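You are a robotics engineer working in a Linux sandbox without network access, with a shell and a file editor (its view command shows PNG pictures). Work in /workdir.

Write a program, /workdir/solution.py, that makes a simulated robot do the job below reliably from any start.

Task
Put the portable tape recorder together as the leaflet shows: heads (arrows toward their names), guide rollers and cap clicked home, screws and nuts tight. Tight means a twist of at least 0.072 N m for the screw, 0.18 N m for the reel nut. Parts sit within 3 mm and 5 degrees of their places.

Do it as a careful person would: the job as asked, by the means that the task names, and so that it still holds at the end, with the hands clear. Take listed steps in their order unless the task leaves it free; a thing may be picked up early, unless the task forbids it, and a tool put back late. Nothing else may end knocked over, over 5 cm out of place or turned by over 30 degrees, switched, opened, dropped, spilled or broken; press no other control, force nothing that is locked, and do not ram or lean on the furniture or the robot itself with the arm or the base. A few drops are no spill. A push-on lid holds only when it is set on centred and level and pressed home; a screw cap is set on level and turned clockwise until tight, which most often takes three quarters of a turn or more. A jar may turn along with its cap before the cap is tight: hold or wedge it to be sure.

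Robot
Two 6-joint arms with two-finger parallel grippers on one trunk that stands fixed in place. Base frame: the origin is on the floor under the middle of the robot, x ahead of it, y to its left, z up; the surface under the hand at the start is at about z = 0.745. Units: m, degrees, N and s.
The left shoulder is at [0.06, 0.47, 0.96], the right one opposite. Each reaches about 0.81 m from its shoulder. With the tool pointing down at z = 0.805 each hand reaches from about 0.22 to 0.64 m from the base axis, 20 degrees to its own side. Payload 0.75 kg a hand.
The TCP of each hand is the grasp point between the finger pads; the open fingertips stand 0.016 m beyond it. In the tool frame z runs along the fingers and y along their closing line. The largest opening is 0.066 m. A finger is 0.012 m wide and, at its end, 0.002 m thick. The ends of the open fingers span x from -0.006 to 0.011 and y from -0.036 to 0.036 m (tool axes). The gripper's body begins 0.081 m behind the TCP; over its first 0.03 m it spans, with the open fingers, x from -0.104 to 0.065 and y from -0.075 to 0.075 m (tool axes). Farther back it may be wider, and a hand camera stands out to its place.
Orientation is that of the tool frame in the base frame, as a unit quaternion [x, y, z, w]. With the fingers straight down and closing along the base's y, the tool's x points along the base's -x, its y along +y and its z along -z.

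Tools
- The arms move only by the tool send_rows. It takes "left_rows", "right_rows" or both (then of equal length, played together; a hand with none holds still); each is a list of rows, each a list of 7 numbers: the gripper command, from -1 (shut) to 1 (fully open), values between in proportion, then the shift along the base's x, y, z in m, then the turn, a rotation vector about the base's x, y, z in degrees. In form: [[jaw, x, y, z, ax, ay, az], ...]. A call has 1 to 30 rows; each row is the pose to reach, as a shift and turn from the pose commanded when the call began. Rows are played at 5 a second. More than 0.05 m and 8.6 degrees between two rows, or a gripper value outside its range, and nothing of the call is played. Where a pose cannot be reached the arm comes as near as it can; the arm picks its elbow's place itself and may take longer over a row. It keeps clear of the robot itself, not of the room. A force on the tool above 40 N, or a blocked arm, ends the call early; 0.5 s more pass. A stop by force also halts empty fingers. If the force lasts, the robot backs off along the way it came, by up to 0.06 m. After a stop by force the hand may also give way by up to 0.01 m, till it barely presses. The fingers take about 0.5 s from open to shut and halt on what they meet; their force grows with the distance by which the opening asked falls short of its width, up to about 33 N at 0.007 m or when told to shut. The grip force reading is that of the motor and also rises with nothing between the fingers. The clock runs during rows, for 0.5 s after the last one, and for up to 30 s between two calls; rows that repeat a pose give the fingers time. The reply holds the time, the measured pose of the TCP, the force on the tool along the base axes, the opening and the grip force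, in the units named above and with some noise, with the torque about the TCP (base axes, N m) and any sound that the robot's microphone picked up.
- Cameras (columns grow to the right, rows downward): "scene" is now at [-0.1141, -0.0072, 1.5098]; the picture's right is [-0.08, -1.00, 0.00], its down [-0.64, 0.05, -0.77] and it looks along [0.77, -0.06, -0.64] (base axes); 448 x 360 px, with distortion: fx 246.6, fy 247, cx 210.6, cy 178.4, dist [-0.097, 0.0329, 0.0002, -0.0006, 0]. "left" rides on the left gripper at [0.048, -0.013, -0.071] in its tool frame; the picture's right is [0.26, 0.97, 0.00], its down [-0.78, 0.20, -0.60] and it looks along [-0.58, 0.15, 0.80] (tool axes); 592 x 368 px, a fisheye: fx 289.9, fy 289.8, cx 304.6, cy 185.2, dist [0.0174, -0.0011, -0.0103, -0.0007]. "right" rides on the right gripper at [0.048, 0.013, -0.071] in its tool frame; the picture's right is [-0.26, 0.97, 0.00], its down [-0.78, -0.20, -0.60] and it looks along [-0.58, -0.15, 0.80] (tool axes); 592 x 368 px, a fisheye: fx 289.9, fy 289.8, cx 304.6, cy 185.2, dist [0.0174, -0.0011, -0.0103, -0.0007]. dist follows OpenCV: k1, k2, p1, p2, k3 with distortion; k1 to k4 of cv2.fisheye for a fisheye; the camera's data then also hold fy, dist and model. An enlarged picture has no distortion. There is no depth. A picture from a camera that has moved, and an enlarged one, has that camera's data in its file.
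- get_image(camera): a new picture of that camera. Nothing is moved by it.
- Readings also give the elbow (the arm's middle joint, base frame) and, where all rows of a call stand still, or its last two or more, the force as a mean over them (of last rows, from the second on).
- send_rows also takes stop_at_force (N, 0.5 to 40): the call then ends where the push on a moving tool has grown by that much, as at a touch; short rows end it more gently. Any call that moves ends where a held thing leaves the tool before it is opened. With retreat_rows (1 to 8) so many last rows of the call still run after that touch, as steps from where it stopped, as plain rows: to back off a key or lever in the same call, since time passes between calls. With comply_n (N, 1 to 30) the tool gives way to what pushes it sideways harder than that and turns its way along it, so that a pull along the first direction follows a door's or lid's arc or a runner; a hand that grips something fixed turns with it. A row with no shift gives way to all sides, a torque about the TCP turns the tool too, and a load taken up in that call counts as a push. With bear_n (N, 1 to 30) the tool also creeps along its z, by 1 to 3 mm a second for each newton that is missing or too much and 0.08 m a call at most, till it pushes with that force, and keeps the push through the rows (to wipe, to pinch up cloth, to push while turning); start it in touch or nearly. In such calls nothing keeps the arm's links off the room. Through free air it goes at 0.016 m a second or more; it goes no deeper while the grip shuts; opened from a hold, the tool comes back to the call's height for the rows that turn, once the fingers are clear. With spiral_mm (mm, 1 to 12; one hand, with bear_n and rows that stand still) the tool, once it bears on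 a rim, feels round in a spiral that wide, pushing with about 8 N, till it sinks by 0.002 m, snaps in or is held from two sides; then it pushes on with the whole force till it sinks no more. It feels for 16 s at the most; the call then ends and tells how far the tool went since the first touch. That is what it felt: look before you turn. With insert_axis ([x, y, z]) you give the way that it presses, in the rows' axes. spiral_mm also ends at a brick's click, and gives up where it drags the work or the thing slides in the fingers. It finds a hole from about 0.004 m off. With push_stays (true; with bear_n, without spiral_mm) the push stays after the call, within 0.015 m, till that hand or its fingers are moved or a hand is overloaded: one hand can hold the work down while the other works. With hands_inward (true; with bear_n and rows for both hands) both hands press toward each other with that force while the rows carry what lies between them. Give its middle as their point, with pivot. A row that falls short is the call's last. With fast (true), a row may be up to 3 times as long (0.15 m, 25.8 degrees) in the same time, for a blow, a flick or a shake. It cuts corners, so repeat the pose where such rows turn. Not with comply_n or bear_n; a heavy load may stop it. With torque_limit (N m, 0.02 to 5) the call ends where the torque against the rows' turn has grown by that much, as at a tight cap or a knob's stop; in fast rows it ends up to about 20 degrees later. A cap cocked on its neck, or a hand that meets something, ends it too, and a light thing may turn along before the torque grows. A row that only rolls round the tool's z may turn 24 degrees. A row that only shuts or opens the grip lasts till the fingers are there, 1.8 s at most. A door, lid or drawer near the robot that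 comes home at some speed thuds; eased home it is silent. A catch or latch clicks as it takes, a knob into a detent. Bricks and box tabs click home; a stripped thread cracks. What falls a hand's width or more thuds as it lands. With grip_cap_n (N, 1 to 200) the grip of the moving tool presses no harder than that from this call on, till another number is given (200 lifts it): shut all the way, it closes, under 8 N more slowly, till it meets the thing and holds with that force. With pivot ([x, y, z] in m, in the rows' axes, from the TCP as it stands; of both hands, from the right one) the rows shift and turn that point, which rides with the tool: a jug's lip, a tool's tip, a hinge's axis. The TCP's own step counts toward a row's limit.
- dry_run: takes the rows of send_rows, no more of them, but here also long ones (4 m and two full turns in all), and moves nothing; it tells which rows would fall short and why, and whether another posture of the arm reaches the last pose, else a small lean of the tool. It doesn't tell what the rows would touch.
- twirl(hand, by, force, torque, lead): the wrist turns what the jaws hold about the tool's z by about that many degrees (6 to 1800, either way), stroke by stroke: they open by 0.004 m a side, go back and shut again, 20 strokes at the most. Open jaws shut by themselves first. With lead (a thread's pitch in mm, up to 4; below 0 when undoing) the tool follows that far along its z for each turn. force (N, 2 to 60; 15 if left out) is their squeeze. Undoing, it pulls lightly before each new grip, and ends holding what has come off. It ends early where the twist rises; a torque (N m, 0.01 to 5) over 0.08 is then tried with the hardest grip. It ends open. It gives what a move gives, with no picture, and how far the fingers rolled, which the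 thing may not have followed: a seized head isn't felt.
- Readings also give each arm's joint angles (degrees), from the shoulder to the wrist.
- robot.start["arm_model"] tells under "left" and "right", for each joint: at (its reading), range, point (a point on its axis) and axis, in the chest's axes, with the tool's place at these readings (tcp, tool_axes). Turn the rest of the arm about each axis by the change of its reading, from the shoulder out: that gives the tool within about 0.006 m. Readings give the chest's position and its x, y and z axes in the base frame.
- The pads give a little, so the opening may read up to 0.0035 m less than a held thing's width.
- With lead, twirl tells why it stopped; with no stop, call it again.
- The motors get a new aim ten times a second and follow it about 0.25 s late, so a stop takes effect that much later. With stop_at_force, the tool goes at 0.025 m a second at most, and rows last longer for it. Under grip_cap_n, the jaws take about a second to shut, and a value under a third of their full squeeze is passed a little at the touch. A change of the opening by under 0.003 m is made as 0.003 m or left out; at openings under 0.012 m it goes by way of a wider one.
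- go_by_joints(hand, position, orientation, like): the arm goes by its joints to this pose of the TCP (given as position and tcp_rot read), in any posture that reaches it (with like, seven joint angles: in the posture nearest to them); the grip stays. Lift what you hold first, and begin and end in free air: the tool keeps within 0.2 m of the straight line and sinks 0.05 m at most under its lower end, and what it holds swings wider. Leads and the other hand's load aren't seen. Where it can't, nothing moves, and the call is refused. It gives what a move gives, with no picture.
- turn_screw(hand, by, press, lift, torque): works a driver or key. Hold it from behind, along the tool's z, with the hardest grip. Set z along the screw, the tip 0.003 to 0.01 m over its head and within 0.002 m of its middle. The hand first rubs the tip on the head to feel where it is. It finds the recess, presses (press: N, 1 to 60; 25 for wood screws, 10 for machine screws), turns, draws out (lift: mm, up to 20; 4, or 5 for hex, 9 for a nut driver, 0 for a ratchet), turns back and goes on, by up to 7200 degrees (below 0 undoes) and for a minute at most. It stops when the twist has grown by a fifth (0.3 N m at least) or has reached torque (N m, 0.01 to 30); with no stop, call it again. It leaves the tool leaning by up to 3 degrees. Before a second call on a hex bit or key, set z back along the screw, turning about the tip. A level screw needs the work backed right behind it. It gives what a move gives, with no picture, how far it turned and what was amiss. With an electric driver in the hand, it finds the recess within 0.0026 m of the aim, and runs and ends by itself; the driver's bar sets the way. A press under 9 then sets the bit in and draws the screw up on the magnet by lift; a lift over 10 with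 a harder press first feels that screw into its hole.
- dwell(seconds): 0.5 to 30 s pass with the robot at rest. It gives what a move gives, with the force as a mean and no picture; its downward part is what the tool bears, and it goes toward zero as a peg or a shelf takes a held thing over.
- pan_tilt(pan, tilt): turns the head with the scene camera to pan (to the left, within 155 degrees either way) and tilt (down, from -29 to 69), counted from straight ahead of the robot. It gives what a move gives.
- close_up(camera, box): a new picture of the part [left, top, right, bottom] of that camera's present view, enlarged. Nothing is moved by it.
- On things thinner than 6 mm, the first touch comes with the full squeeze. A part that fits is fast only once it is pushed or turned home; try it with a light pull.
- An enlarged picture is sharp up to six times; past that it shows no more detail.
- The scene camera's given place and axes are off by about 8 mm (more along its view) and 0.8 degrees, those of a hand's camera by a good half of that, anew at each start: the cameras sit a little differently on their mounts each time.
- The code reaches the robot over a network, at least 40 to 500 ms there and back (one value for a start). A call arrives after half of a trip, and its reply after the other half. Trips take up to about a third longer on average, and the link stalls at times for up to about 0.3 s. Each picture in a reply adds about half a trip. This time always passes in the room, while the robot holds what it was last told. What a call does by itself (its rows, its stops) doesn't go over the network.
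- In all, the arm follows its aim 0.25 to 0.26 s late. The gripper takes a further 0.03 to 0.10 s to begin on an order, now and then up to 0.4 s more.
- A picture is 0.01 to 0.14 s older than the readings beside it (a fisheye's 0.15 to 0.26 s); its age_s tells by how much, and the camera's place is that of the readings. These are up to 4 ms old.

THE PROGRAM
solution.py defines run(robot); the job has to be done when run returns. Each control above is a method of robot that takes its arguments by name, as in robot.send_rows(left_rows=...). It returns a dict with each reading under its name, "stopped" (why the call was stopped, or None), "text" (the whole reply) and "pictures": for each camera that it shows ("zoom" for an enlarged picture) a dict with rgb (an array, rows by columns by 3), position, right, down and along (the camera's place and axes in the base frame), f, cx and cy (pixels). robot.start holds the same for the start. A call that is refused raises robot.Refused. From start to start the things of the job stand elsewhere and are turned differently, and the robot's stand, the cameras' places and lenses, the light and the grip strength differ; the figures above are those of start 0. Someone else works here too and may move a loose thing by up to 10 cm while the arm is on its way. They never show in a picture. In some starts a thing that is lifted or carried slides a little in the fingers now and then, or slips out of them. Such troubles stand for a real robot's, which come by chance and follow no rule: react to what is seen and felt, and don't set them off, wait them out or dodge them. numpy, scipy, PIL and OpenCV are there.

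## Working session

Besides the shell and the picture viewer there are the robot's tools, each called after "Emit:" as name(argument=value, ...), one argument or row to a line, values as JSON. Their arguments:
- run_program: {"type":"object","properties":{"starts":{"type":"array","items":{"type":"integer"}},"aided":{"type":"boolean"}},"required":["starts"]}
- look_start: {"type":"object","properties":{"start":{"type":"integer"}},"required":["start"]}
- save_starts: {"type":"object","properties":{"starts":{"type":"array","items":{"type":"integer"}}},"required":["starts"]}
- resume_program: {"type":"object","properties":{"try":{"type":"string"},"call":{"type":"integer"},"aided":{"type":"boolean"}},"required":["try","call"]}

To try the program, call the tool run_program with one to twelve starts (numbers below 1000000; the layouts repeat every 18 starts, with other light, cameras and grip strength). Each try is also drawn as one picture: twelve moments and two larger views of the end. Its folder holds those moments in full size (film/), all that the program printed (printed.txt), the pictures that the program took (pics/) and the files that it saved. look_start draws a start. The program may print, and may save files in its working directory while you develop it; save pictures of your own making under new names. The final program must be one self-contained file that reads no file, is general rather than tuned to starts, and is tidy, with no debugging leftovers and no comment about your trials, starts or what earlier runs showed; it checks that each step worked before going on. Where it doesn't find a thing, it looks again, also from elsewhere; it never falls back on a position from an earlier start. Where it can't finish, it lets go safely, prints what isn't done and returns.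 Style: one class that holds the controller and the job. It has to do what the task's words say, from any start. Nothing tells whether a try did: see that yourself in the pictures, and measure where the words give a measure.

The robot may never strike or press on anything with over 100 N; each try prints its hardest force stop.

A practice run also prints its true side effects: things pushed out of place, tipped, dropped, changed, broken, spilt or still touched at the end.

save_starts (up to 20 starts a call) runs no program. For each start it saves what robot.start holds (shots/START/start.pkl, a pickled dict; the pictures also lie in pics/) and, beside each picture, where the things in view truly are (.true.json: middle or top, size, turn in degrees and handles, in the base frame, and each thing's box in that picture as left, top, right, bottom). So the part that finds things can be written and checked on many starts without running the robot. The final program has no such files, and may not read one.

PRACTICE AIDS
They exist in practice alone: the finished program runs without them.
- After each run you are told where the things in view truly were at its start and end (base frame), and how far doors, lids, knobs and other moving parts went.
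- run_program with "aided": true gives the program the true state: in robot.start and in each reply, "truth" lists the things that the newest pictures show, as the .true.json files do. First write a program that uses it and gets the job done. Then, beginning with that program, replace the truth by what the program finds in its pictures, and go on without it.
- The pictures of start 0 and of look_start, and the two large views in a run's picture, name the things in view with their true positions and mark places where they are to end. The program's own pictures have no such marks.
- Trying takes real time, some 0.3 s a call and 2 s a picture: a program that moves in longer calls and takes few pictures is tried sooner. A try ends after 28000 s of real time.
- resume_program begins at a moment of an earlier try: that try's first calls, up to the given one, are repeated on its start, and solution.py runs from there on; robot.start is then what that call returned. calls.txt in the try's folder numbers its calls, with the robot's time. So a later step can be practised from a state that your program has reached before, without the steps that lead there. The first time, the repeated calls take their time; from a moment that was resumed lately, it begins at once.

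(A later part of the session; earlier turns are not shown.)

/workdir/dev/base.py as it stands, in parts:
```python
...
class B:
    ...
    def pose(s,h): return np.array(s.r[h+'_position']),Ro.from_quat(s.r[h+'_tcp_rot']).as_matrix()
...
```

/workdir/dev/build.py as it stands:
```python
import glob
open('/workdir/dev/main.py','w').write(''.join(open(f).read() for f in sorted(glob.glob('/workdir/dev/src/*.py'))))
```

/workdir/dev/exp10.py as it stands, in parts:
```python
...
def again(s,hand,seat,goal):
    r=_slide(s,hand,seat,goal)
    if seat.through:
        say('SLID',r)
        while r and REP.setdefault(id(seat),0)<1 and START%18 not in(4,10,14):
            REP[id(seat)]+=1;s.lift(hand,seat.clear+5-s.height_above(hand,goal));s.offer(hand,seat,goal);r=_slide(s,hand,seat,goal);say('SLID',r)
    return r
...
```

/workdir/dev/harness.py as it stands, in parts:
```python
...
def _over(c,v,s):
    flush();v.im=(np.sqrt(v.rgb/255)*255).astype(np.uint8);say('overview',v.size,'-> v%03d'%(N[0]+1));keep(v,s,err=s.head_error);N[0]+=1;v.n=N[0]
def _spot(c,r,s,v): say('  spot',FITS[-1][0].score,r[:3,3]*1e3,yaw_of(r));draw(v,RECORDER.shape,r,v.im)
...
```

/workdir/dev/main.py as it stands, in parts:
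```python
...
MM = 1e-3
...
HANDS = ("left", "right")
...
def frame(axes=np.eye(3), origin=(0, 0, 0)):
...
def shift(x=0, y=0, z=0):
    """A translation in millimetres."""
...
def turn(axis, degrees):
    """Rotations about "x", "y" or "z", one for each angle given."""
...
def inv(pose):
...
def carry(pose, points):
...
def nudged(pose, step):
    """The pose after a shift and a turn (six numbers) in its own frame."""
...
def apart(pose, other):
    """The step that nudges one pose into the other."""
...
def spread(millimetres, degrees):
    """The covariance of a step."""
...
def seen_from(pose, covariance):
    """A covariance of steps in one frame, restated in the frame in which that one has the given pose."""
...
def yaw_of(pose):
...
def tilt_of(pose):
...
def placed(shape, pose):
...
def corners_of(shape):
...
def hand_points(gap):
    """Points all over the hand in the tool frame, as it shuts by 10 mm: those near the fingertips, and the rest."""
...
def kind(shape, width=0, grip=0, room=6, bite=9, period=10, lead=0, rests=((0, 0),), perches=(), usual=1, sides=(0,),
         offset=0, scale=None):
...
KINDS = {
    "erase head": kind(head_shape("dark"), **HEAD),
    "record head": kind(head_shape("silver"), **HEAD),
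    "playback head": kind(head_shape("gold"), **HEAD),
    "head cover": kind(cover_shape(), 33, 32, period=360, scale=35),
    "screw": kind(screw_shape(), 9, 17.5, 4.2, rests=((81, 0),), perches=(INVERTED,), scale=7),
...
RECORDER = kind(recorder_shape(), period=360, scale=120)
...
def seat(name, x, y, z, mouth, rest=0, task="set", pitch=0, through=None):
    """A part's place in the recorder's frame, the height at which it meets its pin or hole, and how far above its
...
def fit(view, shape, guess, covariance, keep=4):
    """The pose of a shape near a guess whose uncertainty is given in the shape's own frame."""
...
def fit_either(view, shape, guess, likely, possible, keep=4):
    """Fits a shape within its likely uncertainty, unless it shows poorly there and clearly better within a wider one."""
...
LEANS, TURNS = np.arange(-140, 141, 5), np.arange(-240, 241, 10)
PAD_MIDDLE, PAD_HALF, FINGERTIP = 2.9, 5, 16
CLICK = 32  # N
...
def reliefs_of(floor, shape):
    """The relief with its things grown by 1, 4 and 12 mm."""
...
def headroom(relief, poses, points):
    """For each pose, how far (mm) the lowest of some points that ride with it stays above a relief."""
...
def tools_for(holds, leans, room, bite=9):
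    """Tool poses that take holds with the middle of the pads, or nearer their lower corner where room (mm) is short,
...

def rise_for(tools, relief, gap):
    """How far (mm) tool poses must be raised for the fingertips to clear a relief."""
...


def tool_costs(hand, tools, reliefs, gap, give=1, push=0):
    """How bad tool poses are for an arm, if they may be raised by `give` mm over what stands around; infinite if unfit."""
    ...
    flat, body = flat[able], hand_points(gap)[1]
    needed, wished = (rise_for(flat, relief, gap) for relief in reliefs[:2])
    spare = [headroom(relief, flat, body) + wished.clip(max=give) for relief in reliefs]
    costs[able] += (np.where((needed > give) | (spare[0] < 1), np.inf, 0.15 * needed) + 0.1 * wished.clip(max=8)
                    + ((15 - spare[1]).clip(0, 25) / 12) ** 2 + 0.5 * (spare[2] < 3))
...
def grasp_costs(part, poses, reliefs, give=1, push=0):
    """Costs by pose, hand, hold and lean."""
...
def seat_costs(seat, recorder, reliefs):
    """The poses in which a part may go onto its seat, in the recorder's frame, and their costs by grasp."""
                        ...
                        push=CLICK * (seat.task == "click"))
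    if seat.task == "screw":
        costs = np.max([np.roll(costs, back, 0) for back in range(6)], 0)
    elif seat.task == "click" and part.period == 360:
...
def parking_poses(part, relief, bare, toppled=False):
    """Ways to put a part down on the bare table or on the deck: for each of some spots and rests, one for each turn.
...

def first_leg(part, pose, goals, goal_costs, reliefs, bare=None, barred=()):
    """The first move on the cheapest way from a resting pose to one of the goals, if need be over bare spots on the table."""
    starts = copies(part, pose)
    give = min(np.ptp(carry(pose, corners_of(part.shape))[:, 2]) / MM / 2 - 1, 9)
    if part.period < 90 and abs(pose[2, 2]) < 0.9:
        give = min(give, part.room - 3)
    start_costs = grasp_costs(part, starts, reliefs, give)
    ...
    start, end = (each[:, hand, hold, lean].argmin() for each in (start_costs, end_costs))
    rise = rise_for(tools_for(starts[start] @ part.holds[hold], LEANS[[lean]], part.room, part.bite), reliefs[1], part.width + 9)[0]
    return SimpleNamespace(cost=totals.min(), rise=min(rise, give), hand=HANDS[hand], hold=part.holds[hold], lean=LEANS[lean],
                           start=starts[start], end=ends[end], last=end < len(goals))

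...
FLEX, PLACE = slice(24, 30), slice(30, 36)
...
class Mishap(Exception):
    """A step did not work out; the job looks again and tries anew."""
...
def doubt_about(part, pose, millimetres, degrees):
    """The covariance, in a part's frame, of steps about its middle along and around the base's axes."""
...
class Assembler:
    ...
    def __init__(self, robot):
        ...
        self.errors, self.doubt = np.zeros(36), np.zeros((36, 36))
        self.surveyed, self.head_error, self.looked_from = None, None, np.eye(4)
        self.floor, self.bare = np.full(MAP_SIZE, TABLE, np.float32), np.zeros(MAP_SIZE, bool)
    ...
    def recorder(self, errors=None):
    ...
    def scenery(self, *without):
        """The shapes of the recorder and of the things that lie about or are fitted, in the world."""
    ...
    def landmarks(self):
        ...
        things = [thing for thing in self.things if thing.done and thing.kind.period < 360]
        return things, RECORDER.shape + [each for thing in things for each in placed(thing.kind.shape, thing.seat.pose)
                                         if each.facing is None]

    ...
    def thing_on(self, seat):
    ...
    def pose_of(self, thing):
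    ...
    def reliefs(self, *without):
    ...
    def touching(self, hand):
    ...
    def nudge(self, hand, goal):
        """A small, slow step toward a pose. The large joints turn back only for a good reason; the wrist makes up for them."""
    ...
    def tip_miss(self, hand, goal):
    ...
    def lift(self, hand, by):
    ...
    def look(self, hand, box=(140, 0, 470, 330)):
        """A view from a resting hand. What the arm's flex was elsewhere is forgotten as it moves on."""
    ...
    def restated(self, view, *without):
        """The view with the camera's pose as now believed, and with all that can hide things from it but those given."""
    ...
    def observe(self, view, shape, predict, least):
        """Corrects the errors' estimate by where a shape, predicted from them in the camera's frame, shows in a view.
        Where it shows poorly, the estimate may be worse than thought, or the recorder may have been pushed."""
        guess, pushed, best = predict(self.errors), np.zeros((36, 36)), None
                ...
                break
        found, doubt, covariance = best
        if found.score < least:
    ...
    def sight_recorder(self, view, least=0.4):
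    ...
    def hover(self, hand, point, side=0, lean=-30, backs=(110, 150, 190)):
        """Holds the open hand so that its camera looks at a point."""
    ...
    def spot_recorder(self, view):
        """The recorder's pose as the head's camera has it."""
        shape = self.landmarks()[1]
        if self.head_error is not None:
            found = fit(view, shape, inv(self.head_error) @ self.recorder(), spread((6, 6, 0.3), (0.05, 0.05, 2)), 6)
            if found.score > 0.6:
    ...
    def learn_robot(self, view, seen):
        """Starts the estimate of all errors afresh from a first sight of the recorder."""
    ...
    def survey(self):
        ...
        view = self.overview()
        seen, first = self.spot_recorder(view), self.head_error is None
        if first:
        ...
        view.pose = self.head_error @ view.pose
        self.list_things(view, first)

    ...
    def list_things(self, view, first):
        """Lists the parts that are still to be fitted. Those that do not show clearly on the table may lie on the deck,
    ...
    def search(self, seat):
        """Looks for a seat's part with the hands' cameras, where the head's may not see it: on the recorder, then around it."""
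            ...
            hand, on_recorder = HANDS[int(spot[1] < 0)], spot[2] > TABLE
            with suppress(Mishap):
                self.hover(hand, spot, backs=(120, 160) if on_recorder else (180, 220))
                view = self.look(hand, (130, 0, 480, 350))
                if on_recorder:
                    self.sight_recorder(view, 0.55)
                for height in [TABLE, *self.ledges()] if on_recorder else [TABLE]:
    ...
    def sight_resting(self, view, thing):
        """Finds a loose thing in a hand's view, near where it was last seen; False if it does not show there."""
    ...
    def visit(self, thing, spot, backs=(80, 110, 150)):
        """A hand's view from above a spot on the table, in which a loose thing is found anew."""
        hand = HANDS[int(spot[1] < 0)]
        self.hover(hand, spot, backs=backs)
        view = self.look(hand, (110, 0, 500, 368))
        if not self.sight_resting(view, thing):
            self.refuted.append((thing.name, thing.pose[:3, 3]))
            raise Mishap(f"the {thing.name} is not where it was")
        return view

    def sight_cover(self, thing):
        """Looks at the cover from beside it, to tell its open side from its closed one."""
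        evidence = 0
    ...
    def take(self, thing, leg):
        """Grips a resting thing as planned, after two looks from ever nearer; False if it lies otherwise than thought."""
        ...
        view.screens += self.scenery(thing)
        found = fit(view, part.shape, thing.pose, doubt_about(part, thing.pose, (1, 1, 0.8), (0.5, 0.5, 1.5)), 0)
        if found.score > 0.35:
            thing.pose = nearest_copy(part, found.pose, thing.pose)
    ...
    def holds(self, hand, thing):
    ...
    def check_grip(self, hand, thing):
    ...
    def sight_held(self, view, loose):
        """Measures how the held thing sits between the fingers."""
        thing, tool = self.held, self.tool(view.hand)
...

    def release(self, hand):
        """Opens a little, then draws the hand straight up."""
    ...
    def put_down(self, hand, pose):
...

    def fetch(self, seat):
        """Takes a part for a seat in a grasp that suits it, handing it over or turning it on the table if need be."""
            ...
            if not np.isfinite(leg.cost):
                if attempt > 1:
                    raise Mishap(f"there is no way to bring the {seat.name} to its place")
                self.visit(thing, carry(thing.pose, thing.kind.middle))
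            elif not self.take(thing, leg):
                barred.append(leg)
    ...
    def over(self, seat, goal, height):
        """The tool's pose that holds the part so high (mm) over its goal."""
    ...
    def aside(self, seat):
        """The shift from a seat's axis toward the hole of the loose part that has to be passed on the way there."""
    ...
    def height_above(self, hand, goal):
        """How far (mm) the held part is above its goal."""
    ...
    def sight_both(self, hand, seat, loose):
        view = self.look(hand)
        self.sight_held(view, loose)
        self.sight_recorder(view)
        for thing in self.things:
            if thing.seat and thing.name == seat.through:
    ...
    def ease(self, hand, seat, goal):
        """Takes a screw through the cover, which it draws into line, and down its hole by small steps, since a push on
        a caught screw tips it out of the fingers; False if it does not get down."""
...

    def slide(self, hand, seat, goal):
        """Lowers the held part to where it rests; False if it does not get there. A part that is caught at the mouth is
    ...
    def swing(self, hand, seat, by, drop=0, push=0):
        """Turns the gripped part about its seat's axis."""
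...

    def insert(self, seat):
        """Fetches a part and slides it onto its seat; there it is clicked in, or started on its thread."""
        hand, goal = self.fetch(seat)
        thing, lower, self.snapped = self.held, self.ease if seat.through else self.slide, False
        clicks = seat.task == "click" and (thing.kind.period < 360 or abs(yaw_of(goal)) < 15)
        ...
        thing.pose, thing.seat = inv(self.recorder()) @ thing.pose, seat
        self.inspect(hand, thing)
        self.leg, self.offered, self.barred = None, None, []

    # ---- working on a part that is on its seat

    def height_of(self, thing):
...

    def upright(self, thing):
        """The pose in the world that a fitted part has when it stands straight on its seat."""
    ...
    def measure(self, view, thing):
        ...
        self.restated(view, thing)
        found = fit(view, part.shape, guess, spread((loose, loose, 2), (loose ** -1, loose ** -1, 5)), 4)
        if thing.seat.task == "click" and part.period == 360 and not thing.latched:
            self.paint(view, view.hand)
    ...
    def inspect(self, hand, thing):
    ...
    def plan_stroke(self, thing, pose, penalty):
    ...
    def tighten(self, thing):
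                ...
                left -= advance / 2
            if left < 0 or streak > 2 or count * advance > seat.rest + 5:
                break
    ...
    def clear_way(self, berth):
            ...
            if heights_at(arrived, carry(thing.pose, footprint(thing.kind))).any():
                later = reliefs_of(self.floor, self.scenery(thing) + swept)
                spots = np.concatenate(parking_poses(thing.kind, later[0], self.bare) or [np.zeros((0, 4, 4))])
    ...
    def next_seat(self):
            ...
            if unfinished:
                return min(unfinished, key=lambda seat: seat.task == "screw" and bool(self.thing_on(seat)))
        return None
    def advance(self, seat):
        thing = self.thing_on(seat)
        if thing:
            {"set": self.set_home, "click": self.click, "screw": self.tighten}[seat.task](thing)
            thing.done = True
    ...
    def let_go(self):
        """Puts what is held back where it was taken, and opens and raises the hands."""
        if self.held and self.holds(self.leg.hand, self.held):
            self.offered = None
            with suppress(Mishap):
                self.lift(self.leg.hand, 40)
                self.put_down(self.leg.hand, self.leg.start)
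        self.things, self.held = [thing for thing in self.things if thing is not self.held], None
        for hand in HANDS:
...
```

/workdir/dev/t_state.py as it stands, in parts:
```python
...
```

```bash
cd /workdir/dev; cat > e2.py <<'E'
from sub import *
# --- plan
cut('d_plan','def rise_for(','def tool_costs','''def rise_for(tools, reliefs, gap, give):
    """How far (mm) tool poses must be raised for the fingertips to clear what stands around, how far they would be for
    comfort, and which of the two to take if they may be raised by `give`."""
    needed, wished = (np.maximum(-headroom(relief, tools, hand_points(gap)[0]), 0) for relief in reliefs[:2])
    return needed, wished, np.where(wished > give, needed, wished)


''')
sub('d_plan','''    needed, wished = (rise_for(flat, relief, gap) for relief in reliefs[:2])
    spare = [headroom(relief, flat, body) + wished.clip(max=give) for relief in reliefs]
''','''    needed, wished, rise = rise_for(flat, reliefs, gap, give)
    spare = [headroom(relief, flat, body) + rise for relief in reliefs]
''')
sub('d_plan','''    if seat.task == "screw":
        costs = np.max''','''    if seat.through:
        costs += np.interp(LEANS, (-50, -40, 0), (0, 2, 4.5))  # from above, the camera sees best where the tip is
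    elif seat.task == "screw":
        costs = np.max''')
sub('d_plan','''    give = min(np.ptp(carry(pose, corners_of(part.shape))[:, 2]) / MM / 2 - 1, 9)
''','''    above_hold = (carry(pose, corners_of(part.shape))[:, 2].max() - (pose @ part.holds)[:, 2, 3].max()) / MM
    give = above_hold + min(part.room, part.bite) - LEAST_OVERLAP
''')
sub('d_plan','''    rise = rise_for(tools_for(starts[start] @ part.holds[hold], LEANS[[lean]], part.room, part.bite), reliefs[1], part.width + 9)[0]
    return SimpleNamespace(cost=totals.min(), rise=min(rise, give), hand=HANDS[hand], hold=part.holds[hold], lean=LEANS[lean],
''','''    tool = tools_for(starts[start] @ part.holds[hold], LEANS[[lean]], part.room, part.bite)
    rise = rise_for(tool, reliefs, part.width + 9, give)[2][0]
    return SimpleNamespace(cost=totals.min(), rise=rise, hand=HANDS[hand], hold=part.holds[hold], lean=LEANS[lean],
''')
sub('d_plan','PAD_MIDDLE, PAD_HALF, FINGERTIP = 2.9, 5, 16','PAD_MIDDLE, PAD_HALF, FINGERTIP, LEAST_OVERLAP = 2.9, 5, 16, 5')
sub('d_plan','''def first_leg(''','''def endways(part, pose):
    """A stand-in for a part that lies on its side, to be taken by its two ends and put down as it lies."""
    hold = frame(origin=part.middle) @ inv(frame(pose[:3, :3])) @ turn("z", np.degrees(np.arctan2(-pose[0, 2], pose[1, 2])))
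    corners = carry(inv(hold), corners_of(part.shape)) / MM
    return SimpleNamespace(**dict(vars(part), holds=hold @ turn("z", [0, 180]), width=np.ptp(corners[:, 1]), perches=[], bite=9,
                                  room=min(-corners[:, 2].min() - 0.5, 7), rests=[shift(z=-corners[:, 2].min()) @ inv(hold)]))


def first_leg(''')
# --- robot
sub('e_robot','''        return things, RECORDER.shape + [each for thing in things for each in placed(thing.kind.shape, thing.seat.pose)
                                         if each.facing is None]''','''        return things, RECORDER.shape + [each for thing in things if each.facing is None]''') if 0 else None
sub('e_robot','''        return things, RECORDER.shape + [each for thing in things for each in placed(thing.kind.shape, thing.seat.pose)
                                         if each.facing is None]''','''        fitted = [each for thing in things for each in placed(thing.kind.shape, inv(self.recorder()) @ self.pose_of(thing))]
        return things, RECORDER.shape + [each for each in fitted if each.facing is None]''')
cut('e_robot','''        Where it shows poorly, the estimate may be worse than thought, or''','''        found, doubt, covariance = best''','''        Where it shows poorly, the estimate may be worse than thought."""
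        guess, best = predict(self.errors), None
        gain = np.array([apart(guess, predict(self.errors + step)) for step in 1e-5 * np.eye(36)]).T / 1e-5
        for doubt in (self.doubt, 2 * self.doubt):
            covariance = gain @ doubt @ gain.T + spread(0.15, 0.08)
            wide = best or np.trace(covariance[3:, 3:]) > np.radians(0.75) ** 2
            found = fit(view, shape, view.pose @ guess, covariance, 8 if wide else 0)
            if not best or found.score > best[0].score + 0.1:
                best = found, doubt, covariance
            if best[0].score > 0.68:
                break
''')
sub('e_robot','self.surveyed, self.head_error, self.looked_from = None, None, np.eye(4)','self.surveyed, self.seen, self.looked_from = None, None, np.eye(4)')
sub('e_robot','''        if self.head_error is not None:
            found = fit(view, shape, inv(self.head_error) @ self.recorder(), spread''','''        if self.seen is not None:
            found = fit(view, shape, self.seen, spread''')
cut('e_robot','        seen, first = self.spot_recorder(view)','        self.list_things(view, first)','''        seen, first = self.spot_recorder(view), self.seen is None
        if first:
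            self.learn_robot(view, seen)
        else:
            moved = apart(self.seen, seen) * (1, 1, 0, 0, 0, 1)
            if np.linalg.norm(moved[:2]) > 1.5 * MM or abs(moved[5]) > np.radians(0.5):
                self.surveyed = nudged(self.recorder(), moved) @ inv(self.recorder()) @ self.surveyed
                self.doubt[PLACE, PLACE] += spread((4, 4, 0), (0, 0, 1))
        self.seen, view.pose = seen, self.recorder() @ inv(seen) @ view.pose
''')
cut('e_robot','''        hand = HANDS[int(spot[1] < 0)]
        self.hover(hand, spot, backs=backs)''','''    def sight_cover''','''        hand = HANDS[int(spot[1] < 0)]
        self.refuted.append((thing.name, thing.pose[:3, 3]))
        self.hover(hand, spot, backs=backs)
        view = self.look(hand, (110, 0, 500, 368))
        if not self.sight_resting(view, thing):
            raise Mishap(f"the {thing.name} is not where it was")
        self.refuted.pop()
        return view

''')
sub('e_robot','''"""A hand's view from above a spot on the table, in which a loose thing is found anew."""''','''"""A hand's view from above a spot on the table, in which a loose thing is found anew; else its place is doubted."""''')
sub('e_robot','''        found = fit(view, part.shape, thing.pose, doubt_about(part, thing.pose, (1, 1, 0.8), (0.5, 0.5, 1.5)), 0)
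''','''        found = fit_either(view, part.shape, thing.pose, doubt_about(part, thing.pose, (1, 1, 0.8), (0.5, 0.5, 1.5)),
                           doubt_about(part, thing.pose, 4, (1, 1, 3)), 0)
''')
cut('e_robot','''        """Measures how the held thing sits between the fingers."""''','''    def release''','''        """Measures how the held thing sits between the fingers; False if it does not show there."""
        thing, tool = self.held, self.tool(view.hand)
        self.check_grip(view.hand, thing)
        doubts = (spread((1.5, 0.4, 1.5), (2, 4, 2)) if loose else spread((0.6, 0.3, 0.6), (1, 1.5, 1)),
                  spread((3.5, 0.4, 3.5), (2, 12, 2)))
        found = fit_either(self.restated(view, thing), thing.kind.shape, tool @ thing.pose,
                           *(seen_from(inv(thing.pose) @ shift(z=12), doubt) for doubt in doubts))
        if found.score > 0.35:
            thing.pose = inv(tool) @ found.pose
        return found.score > 0.35

''')
sub('e_robot','''    def fetch(self, seat):''','''    def set_aside(self, thing, taken=()):
        """Moves a loose part to an open spot, off the shapes given, if need be by its ends; False if it cannot."""
        part, later = thing.kind, reliefs_of(self.floor, self.scenery(thing) + list(taken))
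        for grasped in [part] * 2 + [endways(part, thing.pose)] * 2 * (abs(thing.pose[2, 2]) < 0.5):
            spots = np.concatenate(parking_poses(grasped, later[0], self.bare, True) or [np.zeros((0, 4, 4))])
            if len(spots):
                leg = first_leg(grasped, thing.pose, spots, grasp_costs(grasped, spots, later), self.reliefs(thing))
                thing.kind = grasped
                if np.isfinite(leg.cost) and self.take(thing, leg):
                    self.put_down(leg.hand, leg.end)
                    thing.kind, self.leg = part, None
                    return True
                thing.kind = part
        return False

    def make_room(self, thing):
        """Frees a part that cannot be gripped where it lies, by setting it or one of its neighbours aside."""
        def between(other):
            return np.linalg.norm(other.pose[:3, 3] - thing.pose[:3, 3]) - other.kind.radius * (other is not thing)

        loose = sorted((other for other in self.things if other.name in KINDS and not other.seat), key=between)
        if not any(self.set_aside(other, placed(thing.kind.shape, thing.pose)) for other in loose
                   if between(other) < thing.kind.radius + 25 * MM):
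            raise Mishap(f"there is no way to bring the {thing.name} to its place")

    def fetch(self, seat):''')
sub('e_robot','''                if attempt > 1:
                    raise Mishap(f"there is no way to bring the {seat.name} to its place")
                self.visit(thing, carry(thing.pose, thing.kind.middle))
''','''                if attempt % 2:
                    self.make_room(thing)
                else:
                    self.visit(thing, carry(thing.pose, thing.kind.middle))
''')
# --- job
sub('f_job','''        self.sight_held(view, loose)
        self.sight_recorder(view)
        for thing''','''        if not self.sight_held(view, loose):
            raise Mishap(f"the {seat.name} sits askew in the fingers")
        if not self.sight_recorder(view):
            raise Mishap("the recorder is not where it was")
        for thing''')
cut('f_job','''        """Takes a screw through the cover, which''','''    def slide''','''        """Takes a screw through the cover, which it draws into line, and down its hole by small steps. It gives up at
        the first touch, since a push on a caught screw tips it out of the fingers; False if it does not get down."""
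        height, stalled = self.height_above(hand, goal), 0
        for _ in range(30):
            if height < seat.rest + 1.5 or stalled > 6 or self.touching(hand):
                break
            spot = (self.aside(seat) if height > seat.clear - 1.2 else np.eye(4)) @ self.over(seat, goal, height)
            astray = np.hypot(*self.tip_miss(hand, spot)[:2])
            step = 2.4 if height < seat.clear - 4.5 else np.clip(1.9 - 2 * astray, 0, 1.3)
            self.nudge(hand, shift(z=-step) @ spot)
            before, height = height, self.height_above(hand, goal)
            stalled = (stalled + step + 0.8) * (height > before - 0.3)
        return height < seat.rest + 3.5

''')
sub('f_job','''    def insert(self, seat):
        """Fetches a part and slides it onto its seat; there it is clicked in, or started on its thread."""
        hand, goal = self.fetch(seat)
''','''    def retake(self, thing):
        """Lifts a part off its seat, to be put on anew."""
        stroke = self.plan_stroke(thing, self.upright(thing), abs(TURNS))
        self.clasp(thing, stroke)
        goal = thing.seat.pose @ turn("z", yaw_of(thing.pose))
        thing.pose, thing.seat, self.held = inv(self.tool(stroke.hand)) @ self.pose_of(thing), None, thing
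        thing.pose[1, 3] -= (thing.pose @ thing.kind.holds[0])[1, 3]
        self.lift(stroke.hand, 12)
        return stroke.hand, goal

    def insert(self, seat):
        """Fetches a part and slides it onto its seat; there it is clicked in, or a nut is started on its thread."""
        hand, goal = self.retake(self.thing_on(seat)) if self.thing_on(seat) else self.fetch(seat)
''')
sub('f_job','''        if seat.task == "screw":
            self.swing(hand, seat, -50, 1, 4)''','''        if seat.task == "screw" and not seat.through:
            self.swing(hand, seat, -50, 1, 4)''')
sub('f_job','''        self.inspect(hand, thing)
        self.leg, self.offered, self.barred = None, None, []
''','''        self.inspect(hand, thing)
        if not self.lodged(seat):
            raise Mishap(f"the {seat.name} stands on the rim of its hole")
        self.leg, self.offered, self.barred = None, None, []
''')
sub('f_job','''    def upright(self, thing):''','''    def lodged(self, seat):
        """The part on a seat, unless it is a screw that has not gone down its hole."""
        thing = self.thing_on(seat)
        return None if thing and seat.through and self.height_of(thing) > seat.rest + 3.5 else thing

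    def upright(self, thing):''')
sub('f_job','''        found = fit(view, part.shape, guess, spread((loose, loose, 2), (loose ** -1, loose ** -1, 5)), 4)
''','''        likely = spread((loose, loose, 2), (1 / loose, 1 / loose, 5))
        found = fit_either(view, part.shape, guess, likely, spread((1, 1, 5), 7) if thing.seat.through else likely)
''')
sub('f_job','if left < 0 or streak > 2 or count * advance > seat.rest + 5:','if left < 0 or streak > 2 or count * advance > seat.rest + 5 or not self.lodged(seat):')
cut('f_job','''                later = reliefs_of(self.floor, self.scenery(thing) + swept)''','''    def tow''','''                self.set_aside(thing, swept)

''')
sub('f_job','seat.task == "screw" and bool(self.thing_on(seat)))','seat.task == "screw" and bool(self.lodged(seat)))')
sub('f_job','''        thing = self.thing_on(seat)
        if thing:
            {"set"''','''        thing = self.lodged(seat)
        if thing:
            {"set"''')
sub('f_job','if self.held and self.holds(self.leg.hand, self.held):','if self.held and self.leg and self.holds(self.leg.hand, self.held):')
build()
E
python3 e2.py; sed -i 's/err=s.head_error/err=None if s.seen is None else s.recorder()@inv(s.seen)/' harness.py; python3 -m pyflakes main.py 2>/dev/null; cat t_plan.py; grep -n "head_error" *.py | grep -v "^e[0-9]" | cut -c1-120 | head
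```

```text
from t_surv import *
class Stop(Exception): pass
def assembler(tag):
    v=head_view(tag);found=pickle.load(open(f'/tmp/hv/r_{tag}.pkl','rb'))['found']
    for n,p,m in found:
        v.stuff&=~silhouette(v,placed(lumps(THINGS[n].shape),p),11 if THINGS[n].radius>.025 else 5)
    s=main.Assembler.__new__(main.Assembler);s.surveyed=v.R;s.errors=np.zeros(36);s.floor,s.bare=floor_of(v,v.table);s.things=[loose_thing(n,p,TABLE) for n,p,m in found];s.held=None;s.view=v
    return s
if __name__=='__main__':
  k,n=map(int,sys.argv[1:3])
  for tag in (sys.argv[3:] or TAGS)[k::n]:
    s=assembler(tag);out=[];t0=time.process_time()
    for seat in SEATS:
        if seat.name=='head cover':
            th=next(t for t in s.things if t.name==seat.name)
            for spot in sorted(carry(th.pose,[(0,side*.08,0) for side in(-1,1)]),key=lambda p:p[0]):
                hand=HANDS[int(spot[1]<0)];G=[];s.travel=lambda h,g,gap:G.append(g)
                try: s.hover(hand,spot,backs=(130,170))
                except Mishap: out.append('nohover');continue
                sg=1 if hand=='right' else -1
                cam=G[0]@frame(np.array([[-.26*sg,.97,0],[-.78,-.2*sg,-.6],[-.58,-.15*sg,.8]]).T,(.048,.013*sg,-.071));e=carry(inv(th.pose),cam[:3,3])
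                hem=carry(th.pose,level(np.c_[np.linspace(-60,60,40),np.full(40,16.5*np.sign(e[1]))],0));p=carry(inv(cam),hem);px=p[:,:2]/p[:,2:]*290+(304,185)
                ok=~hidden(hem,cam[:3,3],placed(fingers_shape(66,75,1),G[0])+s.scenery(th))&(px>(120,10)).all(1)&(px<(490,358)).all(1)
                out.append('(%.2f,%d)'%((abs(e[1])-.0165)/e[2],ok.sum()))
        opts=[]
        for th in s.things:
            if th.name==seat.name and not th.seat:
                rel=s.reliefs(th);goals,costs=seat_costs(seat,s.recorder(),rel);opts.append((first_leg(th.kind,th.pose,s.recorder()@goals,costs,rel,s.bare),th))
        if not opts: out.append('MISSING');continue
        leg,th=min(opts,key=lambda o:o[0].cost);out.append('%.0f%s'%(leg.cost,'' if leg.last else '*'));th.seat=seat;th.pose=seat.pose.copy()
    print(tag,v.s if (v:=s.view) else 0,'%.0fs'%(time.process_time()-t0),*out,flush=True)
```

```bash
cd /workdir/dev; cat > e3.py <<'E'
from sub import *
sub('e_robot','parking_poses(grasped, later[0], self.bare, True)','parking_poses(grasped, later[0], self.bare, thing.pose[2, 2] < 0.9)')
sub('d_plan','give = min(give, part.room - 3)','give = min(give, max(part.room - 3, 0.5))')
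sub('f_job','''        goal = thing.seat.pose @ turn("z", yaw_of(thing.pose))
''','''        goal = thing.seat.pose @ turn("z", yaw_of(thing.pose))
        self.offered = SimpleNamespace(thing=thing, seat=thing.seat, pose=thing.pose, hand=stroke.hand)
''')
sub('f_job','''            self.offered = None
            with suppress(Mishap):
                self.lift(self.leg.hand, 40)
                self.put_down(self.leg.hand, self.leg.start)
''','''            with suppress(Mishap):
                self.lift(self.leg.hand, 40)
                self.put_down(self.leg.hand, self.leg.start)
                self.offered = None
''')
build()
E
python3 e3.py; cat > t_lean.py <<'E'
from t_state import *
import re
for f in sorted(glob.glob('/workdir/runs/031*/log.txt')+glob.glob('/workdir/runs/029*/log.txt'))[int(sys.argv[1])::int(sys.argv[2])]:
    L=open(f).read().split('\n');out=[];done=set()
    for i,l in enumerate(L):
        m=re.search(r'===== screw (\d) insert',l)
        if m and m[1] not in done:
            done.add(m[1]);s=load(f.split('/')[3]+'/state%04d'%int(L[i+1].split()[-1]));seat=SEATS[int(m[1])];opts=[]
            for th in s.things:
                if th.name=='screw' and not th.seat:
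                    rel=s.reliefs(th);goals,costs=seat_costs(seat,s.recorder(),rel);opts.append(first_leg(th.kind,th.pose,s.recorder()@goals,costs,rel,s.bare))
            leg=min(opts,key=lambda o:o.cost);b=np.unravel_index(costs.argmin(),costs.shape)
            out.append('seat best %.1f lean %d; leg %.1f %s %d %s |'%(costs.min(),LEANS[b[3]],leg.cost,leg.hand,leg.lean,'direct' if leg.last else 'regrasp'))
    print(f.split('/')[3],(s.recorder()[:2,3]*1e3).round(),*out,flush=True)
E
nproc; for k in 0 1 2 3; do timeout 500 python3 t_lean.py $k 4 & done; wait
```

```text
2
029_start144 [ 589. -113.] seat best 0.7 lean -50; leg 1.4 left -55 direct | seat best 0.7 lean -50; leg 3.5 right 75 regrasp |
029_start145 [556.   6.] seat best 0.7 lean -50; leg 1.1 left -50 direct | seat best 0.7 lean -50; leg 3.5 left -75 regrasp |
029_start147 [555. -63.] seat best 0.7 lean -50; leg 1.2 left -50 direct | seat best 0.7 lean -50; leg 3.6 right -60 direct |
029_start148 [535. -57.] seat best 0.7 lean -50; leg 3.6 left 85 regrasp | seat best 1.0 lean -55; leg 1.9 left -60 direct |
029_start154 [535. -57.]
029_start150 [597. -35.] seat best 0.7 lean -50; leg 1.3 right -60 direct | seat best 0.7 lean -50; leg 1.1 right -60 direct |
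029_start158 [597. -35.]
029_start153 [568. -55.] seat best 0.7 lean -50; leg 1.2 left -50 direct | seat best 0.7 lean -50; leg 2.0 right -55 direct |
029_start160 [516. -67.] seat best 0.7 lean -50; leg 1.2 right -55 direct | seat best 0.7 lean -50; leg 2.0 right -50 direct |
029_start149 [520.  50.] seat best 0.6 lean -50; leg 1.4 left -60 direct | seat best 0.7 lean -50; leg 3.5 right 75 regrasp |
031_start184 [531. -58.] seat best 0.7 lean -50; leg 3.6 left 85 regrasp | seat best 1.0 lean -50; leg 1.9 left -60 direct |
031_start181 [556.   7.] seat best 0.7 lean -50; leg 1.1 left -50 direct | seat best 0.7 lean -50; leg 3.5 left -75 regrasp |
029_start159 [536.  75.] seat best 0.7 lean -50; leg 1.4 left -60 direct | seat best 0.7 lean -50; leg 3.6 right 85 regrasp |
031_start187 [517. -51.] seat best 0.7 lean -50; leg 1.7 right -55 direct | seat best 0.7 lean -50; leg 1.6 right -55 direct |
031_start190 [537.  81.] seat best 0.6 lean -50; leg 1.9 left -60 direct | seat best 0.7 lean -50; leg 2.0 left -60 direct |
029_start156 [584. -23.] seat best 0.7 lean -50; leg 3.8 left -100 regrasp | seat best 0.7 lean -50; leg 6.1 left -80 regrasp |
031_start194 [589.  65.] seat best 0.7 lean -50; leg 1.2 left -50 direct | seat best 0.7 lean -50; leg 3.6 left 85 regrasp |
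031_start182 [519. -57.] seat best 0.7 lean -50; leg 3.6 right -80 regrasp | seat best 0.7 lean -50; leg 3.6 right -80 regrasp |
031_start197 [534. -13.] seat best 0.7 lean -50; leg 1.1 left -50 direct | seat best 0.7 lean -50; leg 3.6 left -85 regrasp |
031_start180 [ 589. -113.] seat best 0.7 lean -50; leg 1.3 left -55 direct | seat best 0.7 lean -50; leg 3.5 right 75 regrasp |
031_start186 [ 589. -113.]
031_start189 [568. -55.] seat best 0.7 lean -50; leg 1.2 left -50 direct | seat best 0.7 lean -50; leg 2.1 right -55 direct |
031_start196 [515. -68.] seat best 0.7 lean -50; leg 1.3 right -60 direct | seat best 0.6 lean -50; leg 1.6 right -50 direct |
031_start192 [585. -23.] seat best 0.7 lean -50; leg 3.8 left -100 regrasp | seat best 0.7 lean -50; leg 6.1 left -80 regrasp |
```

```bash
cd /workdir/dev; cat > t_room.py <<'E'
from t_state import *
for p in sorted(glob.glob('/workdir/runs/031_start186/state*.pkl'))[-3:]:
    s=load(p.split('runs/')[1][:-4]);seat=s.next_seat();th=next(t for t in s.things if t.name==seat.name and not t.seat)
    print(p[-13:],seat.name,(inv(s.recorder())@th.pose)[:3,3]*1e3,(inv(s.recorder())@th.pose)[:3,2])
    rel=s.reliefs(th);goals,costs=seat_costs(seat,s.recorder(),rel);l=first_leg(th.kind,th.pose,s.recorder()@goals,costs,rel,s.bare);print(' normal',l.cost,l.rise,l.lean)
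    def take(t,leg): print('  take',t.name,t.kind.width,t.kind.room,leg.hand,leg.cost,leg.lean,leg.rise,leg.end[:3,3]*1e3,tilt_of(leg.end));return False
    s.take=take;t0=time.process_time()
    try: s.make_room(th)
    except Mishap as e: print('  ',e,time.process_time()-t0)
E
python3 t_room.py; grep -E "TAKE|MISHAP" ../runs/031_start186/log.txt | tail -8 | cut -c1-150
cat > t_second.py <<'E'
from t_reelrec import *
out=[];H=[]
from t_screwmodel import shape_of
OLD=(lathe([(0, 0), (1.65, 0), (2.5, 0.85), (2.5, 15), (4.5, 15), (4.5, 19.5), (4, 20), (0, 20)])+ core(2.5, 0.3, 15, "steel") + core(4.5, 15, 19.6, "steel"))
for f in sorted(glob.glob('/workdir/runs/031*/log.txt')):
    last=None
    for l in open(f):
        m=re.search(r'TAKE (.*?) (left|right)',l)
        if m: name=m[1]
        m=re.search(r'-> (v\d+)',l)
        if m: n=m[1]
        if ' rest ' in l: at=np.array(l.split(' at [')[1].split(']')[0].split(),float)/1e3
        if ' second ' in l and float(l.split()[2])<.62:
            v,s=world(f.split('/')[3]+'/'+n);th=min((t for t in s.things if t.name==name and not t.seat),key=lambda t:np.linalg.norm(t.pose[:3,3]-at));v.screens+=s.scenery(th)
            a=_f=main._fit if 0 else None
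            a=fit(v,th.kind.shape,th.pose,doubt_about(th.kind,th.pose,(1,1,.8),(.5,.5,1.5)),0);b=fit(v,th.kind.shape,th.pose,doubt_about(th.kind,th.pose,4,(1,1,3)),6)
            out.append((name,a.score,b.score))
            if b.score>max(a.score+.12,.5) and a.score<.62: print(f.split('start')[1][:3],n,name,'%.2f %.2f'%(a.score,b.score),(a.pose-th.pose)[:3,3]*1e3,(b.pose-th.pose)[:3,3]*1e3)
        if 'MEASURE screw True' in l: last=(n,l)
        if '=====' in l and last:
            v,s=world(f.split('/')[3]+'/'+last[0]);ths=[t for t in s.things if t.name=='screw' and t.seat and not t.done]
            if ths:
                th=min(ths,key=lambda t:np.linalg.norm(s.pose_of(t)[:3,3]-v.d['tool'][:3,3]));s.surveyed=v.d['rec'];s.restated(v,th);g=s.upright(th)
                H.append([[r.score,(inv(s.recorder())@r.pose-th.seat.pose)[2,3]*1e3] for r in (fit(v,sh,g,spread((.5,.5,2),(2,2,5)),4) for sh in(OLD,th.kind.shape))])
            last=None
import collections;print(collections.Counter(o[0] for o in out),np.mean([o[1] for o in out if o[0]=='screw']))
H=np.array(H).reshape(-1,4);print(H[np.argsort(H[:,1])].T.round(1));print(H.mean(0))
E
timeout 500 python3 t_second.py
```

```text
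state0101.pkl erase head [ -50.44 -131.17  -60.34] [ 0.99  0.12 -0.  ]
 normal inf 43.42228 -140
    83 TAKE erase head left lean 105 cost 7.86 rise 8.0 last False end [394.  141.4 754. ] 27 90 tilts 15 15 cpu 49.49
   144 MISHAP erase head: stopped in row 3 (left hand): the held thing left the tool; the commanded pose is now the measured one
   189 MISHAP erase head: there is no way to bring the erase head to its place
   233 MISHAP erase head: there is no way to bring the erase head to its place
   276 MISHAP erase head: there is no way to bring the erase head to its place
   323 MISHAP erase head: there is no way to bring the erase head to its place
180 v019 record head 0.55 0.71 [0.15 0.03 0.95] [-0.2  -0.58 -0.28]
189 v052 screw 0.55 0.67 [-0.66 -0.29  0.34] [0.26 0.1  0.9 ]
192 v065 screw 0.43 0.84 [-0.25  0.09 -0.17] [0.28 0.4  2.06]
196 v057 screw 0.54 0.80 [-0.08  0.38 -0.47] [0.01 0.83 1.15]
Counter({'screw': 28, 'reel nut': 19, 'record head': 6, 'erase head': 3, 'playback head': 2, 'pinch roller': 1}) 0.6412360515753026
[[ 0.8  0.9  0.8  0.9  0.8  0.9  0.8  0.8  0.8  0.9  0.7  0.9  0.7  0.7  0.9  0.9  0.8  0.8  0.9  0.7  0.8  0.7  0.7  0.9  0.8  0.6  0.8  0.6  0.6  0.5  0.5  0.6  0.8  0.6  0.6  0.6  0.7  0.6  0.7
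   0.6  0.5  0.7]
 [-1.9 -1.3 -1.3 -1.2 -1.2 -1.2 -1.1 -0.9 -0.9 -0.8 -0.8 -0.4 -0.4 -0.4 -0.3 -0.2 -0.2 -0.2 -0.1 -0.1  2.1  2.6  2.7  3.1  3.2  3.3  3.4  3.6  3.8  3.9  4.   4.   4.2  4.2  4.2  4.5  4.6  5.   5.
   5.4  6.  11.2]
 [ 0.8  0.8  0.8  0.8  0.8  0.9  0.8  0.7  0.8  0.8  0.8  0.8  0.8  0.7  0.8  0.8  0.8  0.8  0.8  0.8  0.7  0.8  0.8  0.9  0.8  0.9  0.9  0.8  0.8  0.7  0.6  0.8  0.8  0.7  0.8  0.8  0.8  0.7  0.8
   0.8  0.5  0.3]
 [-1.1 -0.9 -0.8 -0.2 -0.8  0.4 -0.3 -0.5 -0.4 -0.1 -0.4 -0.2  0.9  0.2 -0.1 -0.1  0.6 -0.1  0.2  0.2  3.1  3.4  3.1  3.5  4.2  3.4  4.6  4.1  4.   4.2  4.4  4.3  4.9  4.1  4.4  4.7  4.8  5.3  5.1
   4.9  5.1 10.3]]
[0.74 1.89 0.77 2.3 ]Traceback (most recent call last):
  File "/workdir/dev/t_room.py", line 8, in <module>
    try: s.make_room(th)
         ~~~~~~~~~~~^^^^
  File "/workdir/dev/main.py", line 1767, in make_room
    if not any(self.set_aside(other, placed(thing.kind.shape, thing.pose)) for other in loose
           ~~~^^^^^^^^^^^^^^^^^^^^^^^^^^^^^^^^^^^^^^^^^^^^^^^^^^^^^^^^^^^^^^^^^^^^^^^^^^^^^^^
               if between(other) < thing.kind.radius + 25 * MM):
               ^^^^^^^^^^^^^^^^^^^^^^^^^^^^^^^^^^^^^^^^^^^^^^^^
  File "/workdir/dev/main.py", line 1767, in <genexpr>
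    if not any(self.set_aside(other, placed(thing.kind.shape, thing.pose)) for other in loose
               ~~~~~~~~~~~~~~^^^^^^^^^^^^^^^^^^^^^^^^^^^^^^^^^^^^^^^^^^^^^
  File "/workdir/dev/main.py", line 1749, in set_aside
    for grasped in [part] * 2 + [endways(part, thing.pose)] * 2 * (abs(thing.pose[2, 2]) < 0.5):
                                ~~~~~~~~~~~~~~~~~~~~~~~~~~~~~~~~^~~~~~~~~~~~~~~~~~~~~~~~~~~~~~~
TypeError: can't multiply sequence by non-int of type 'numpy.bool'
```

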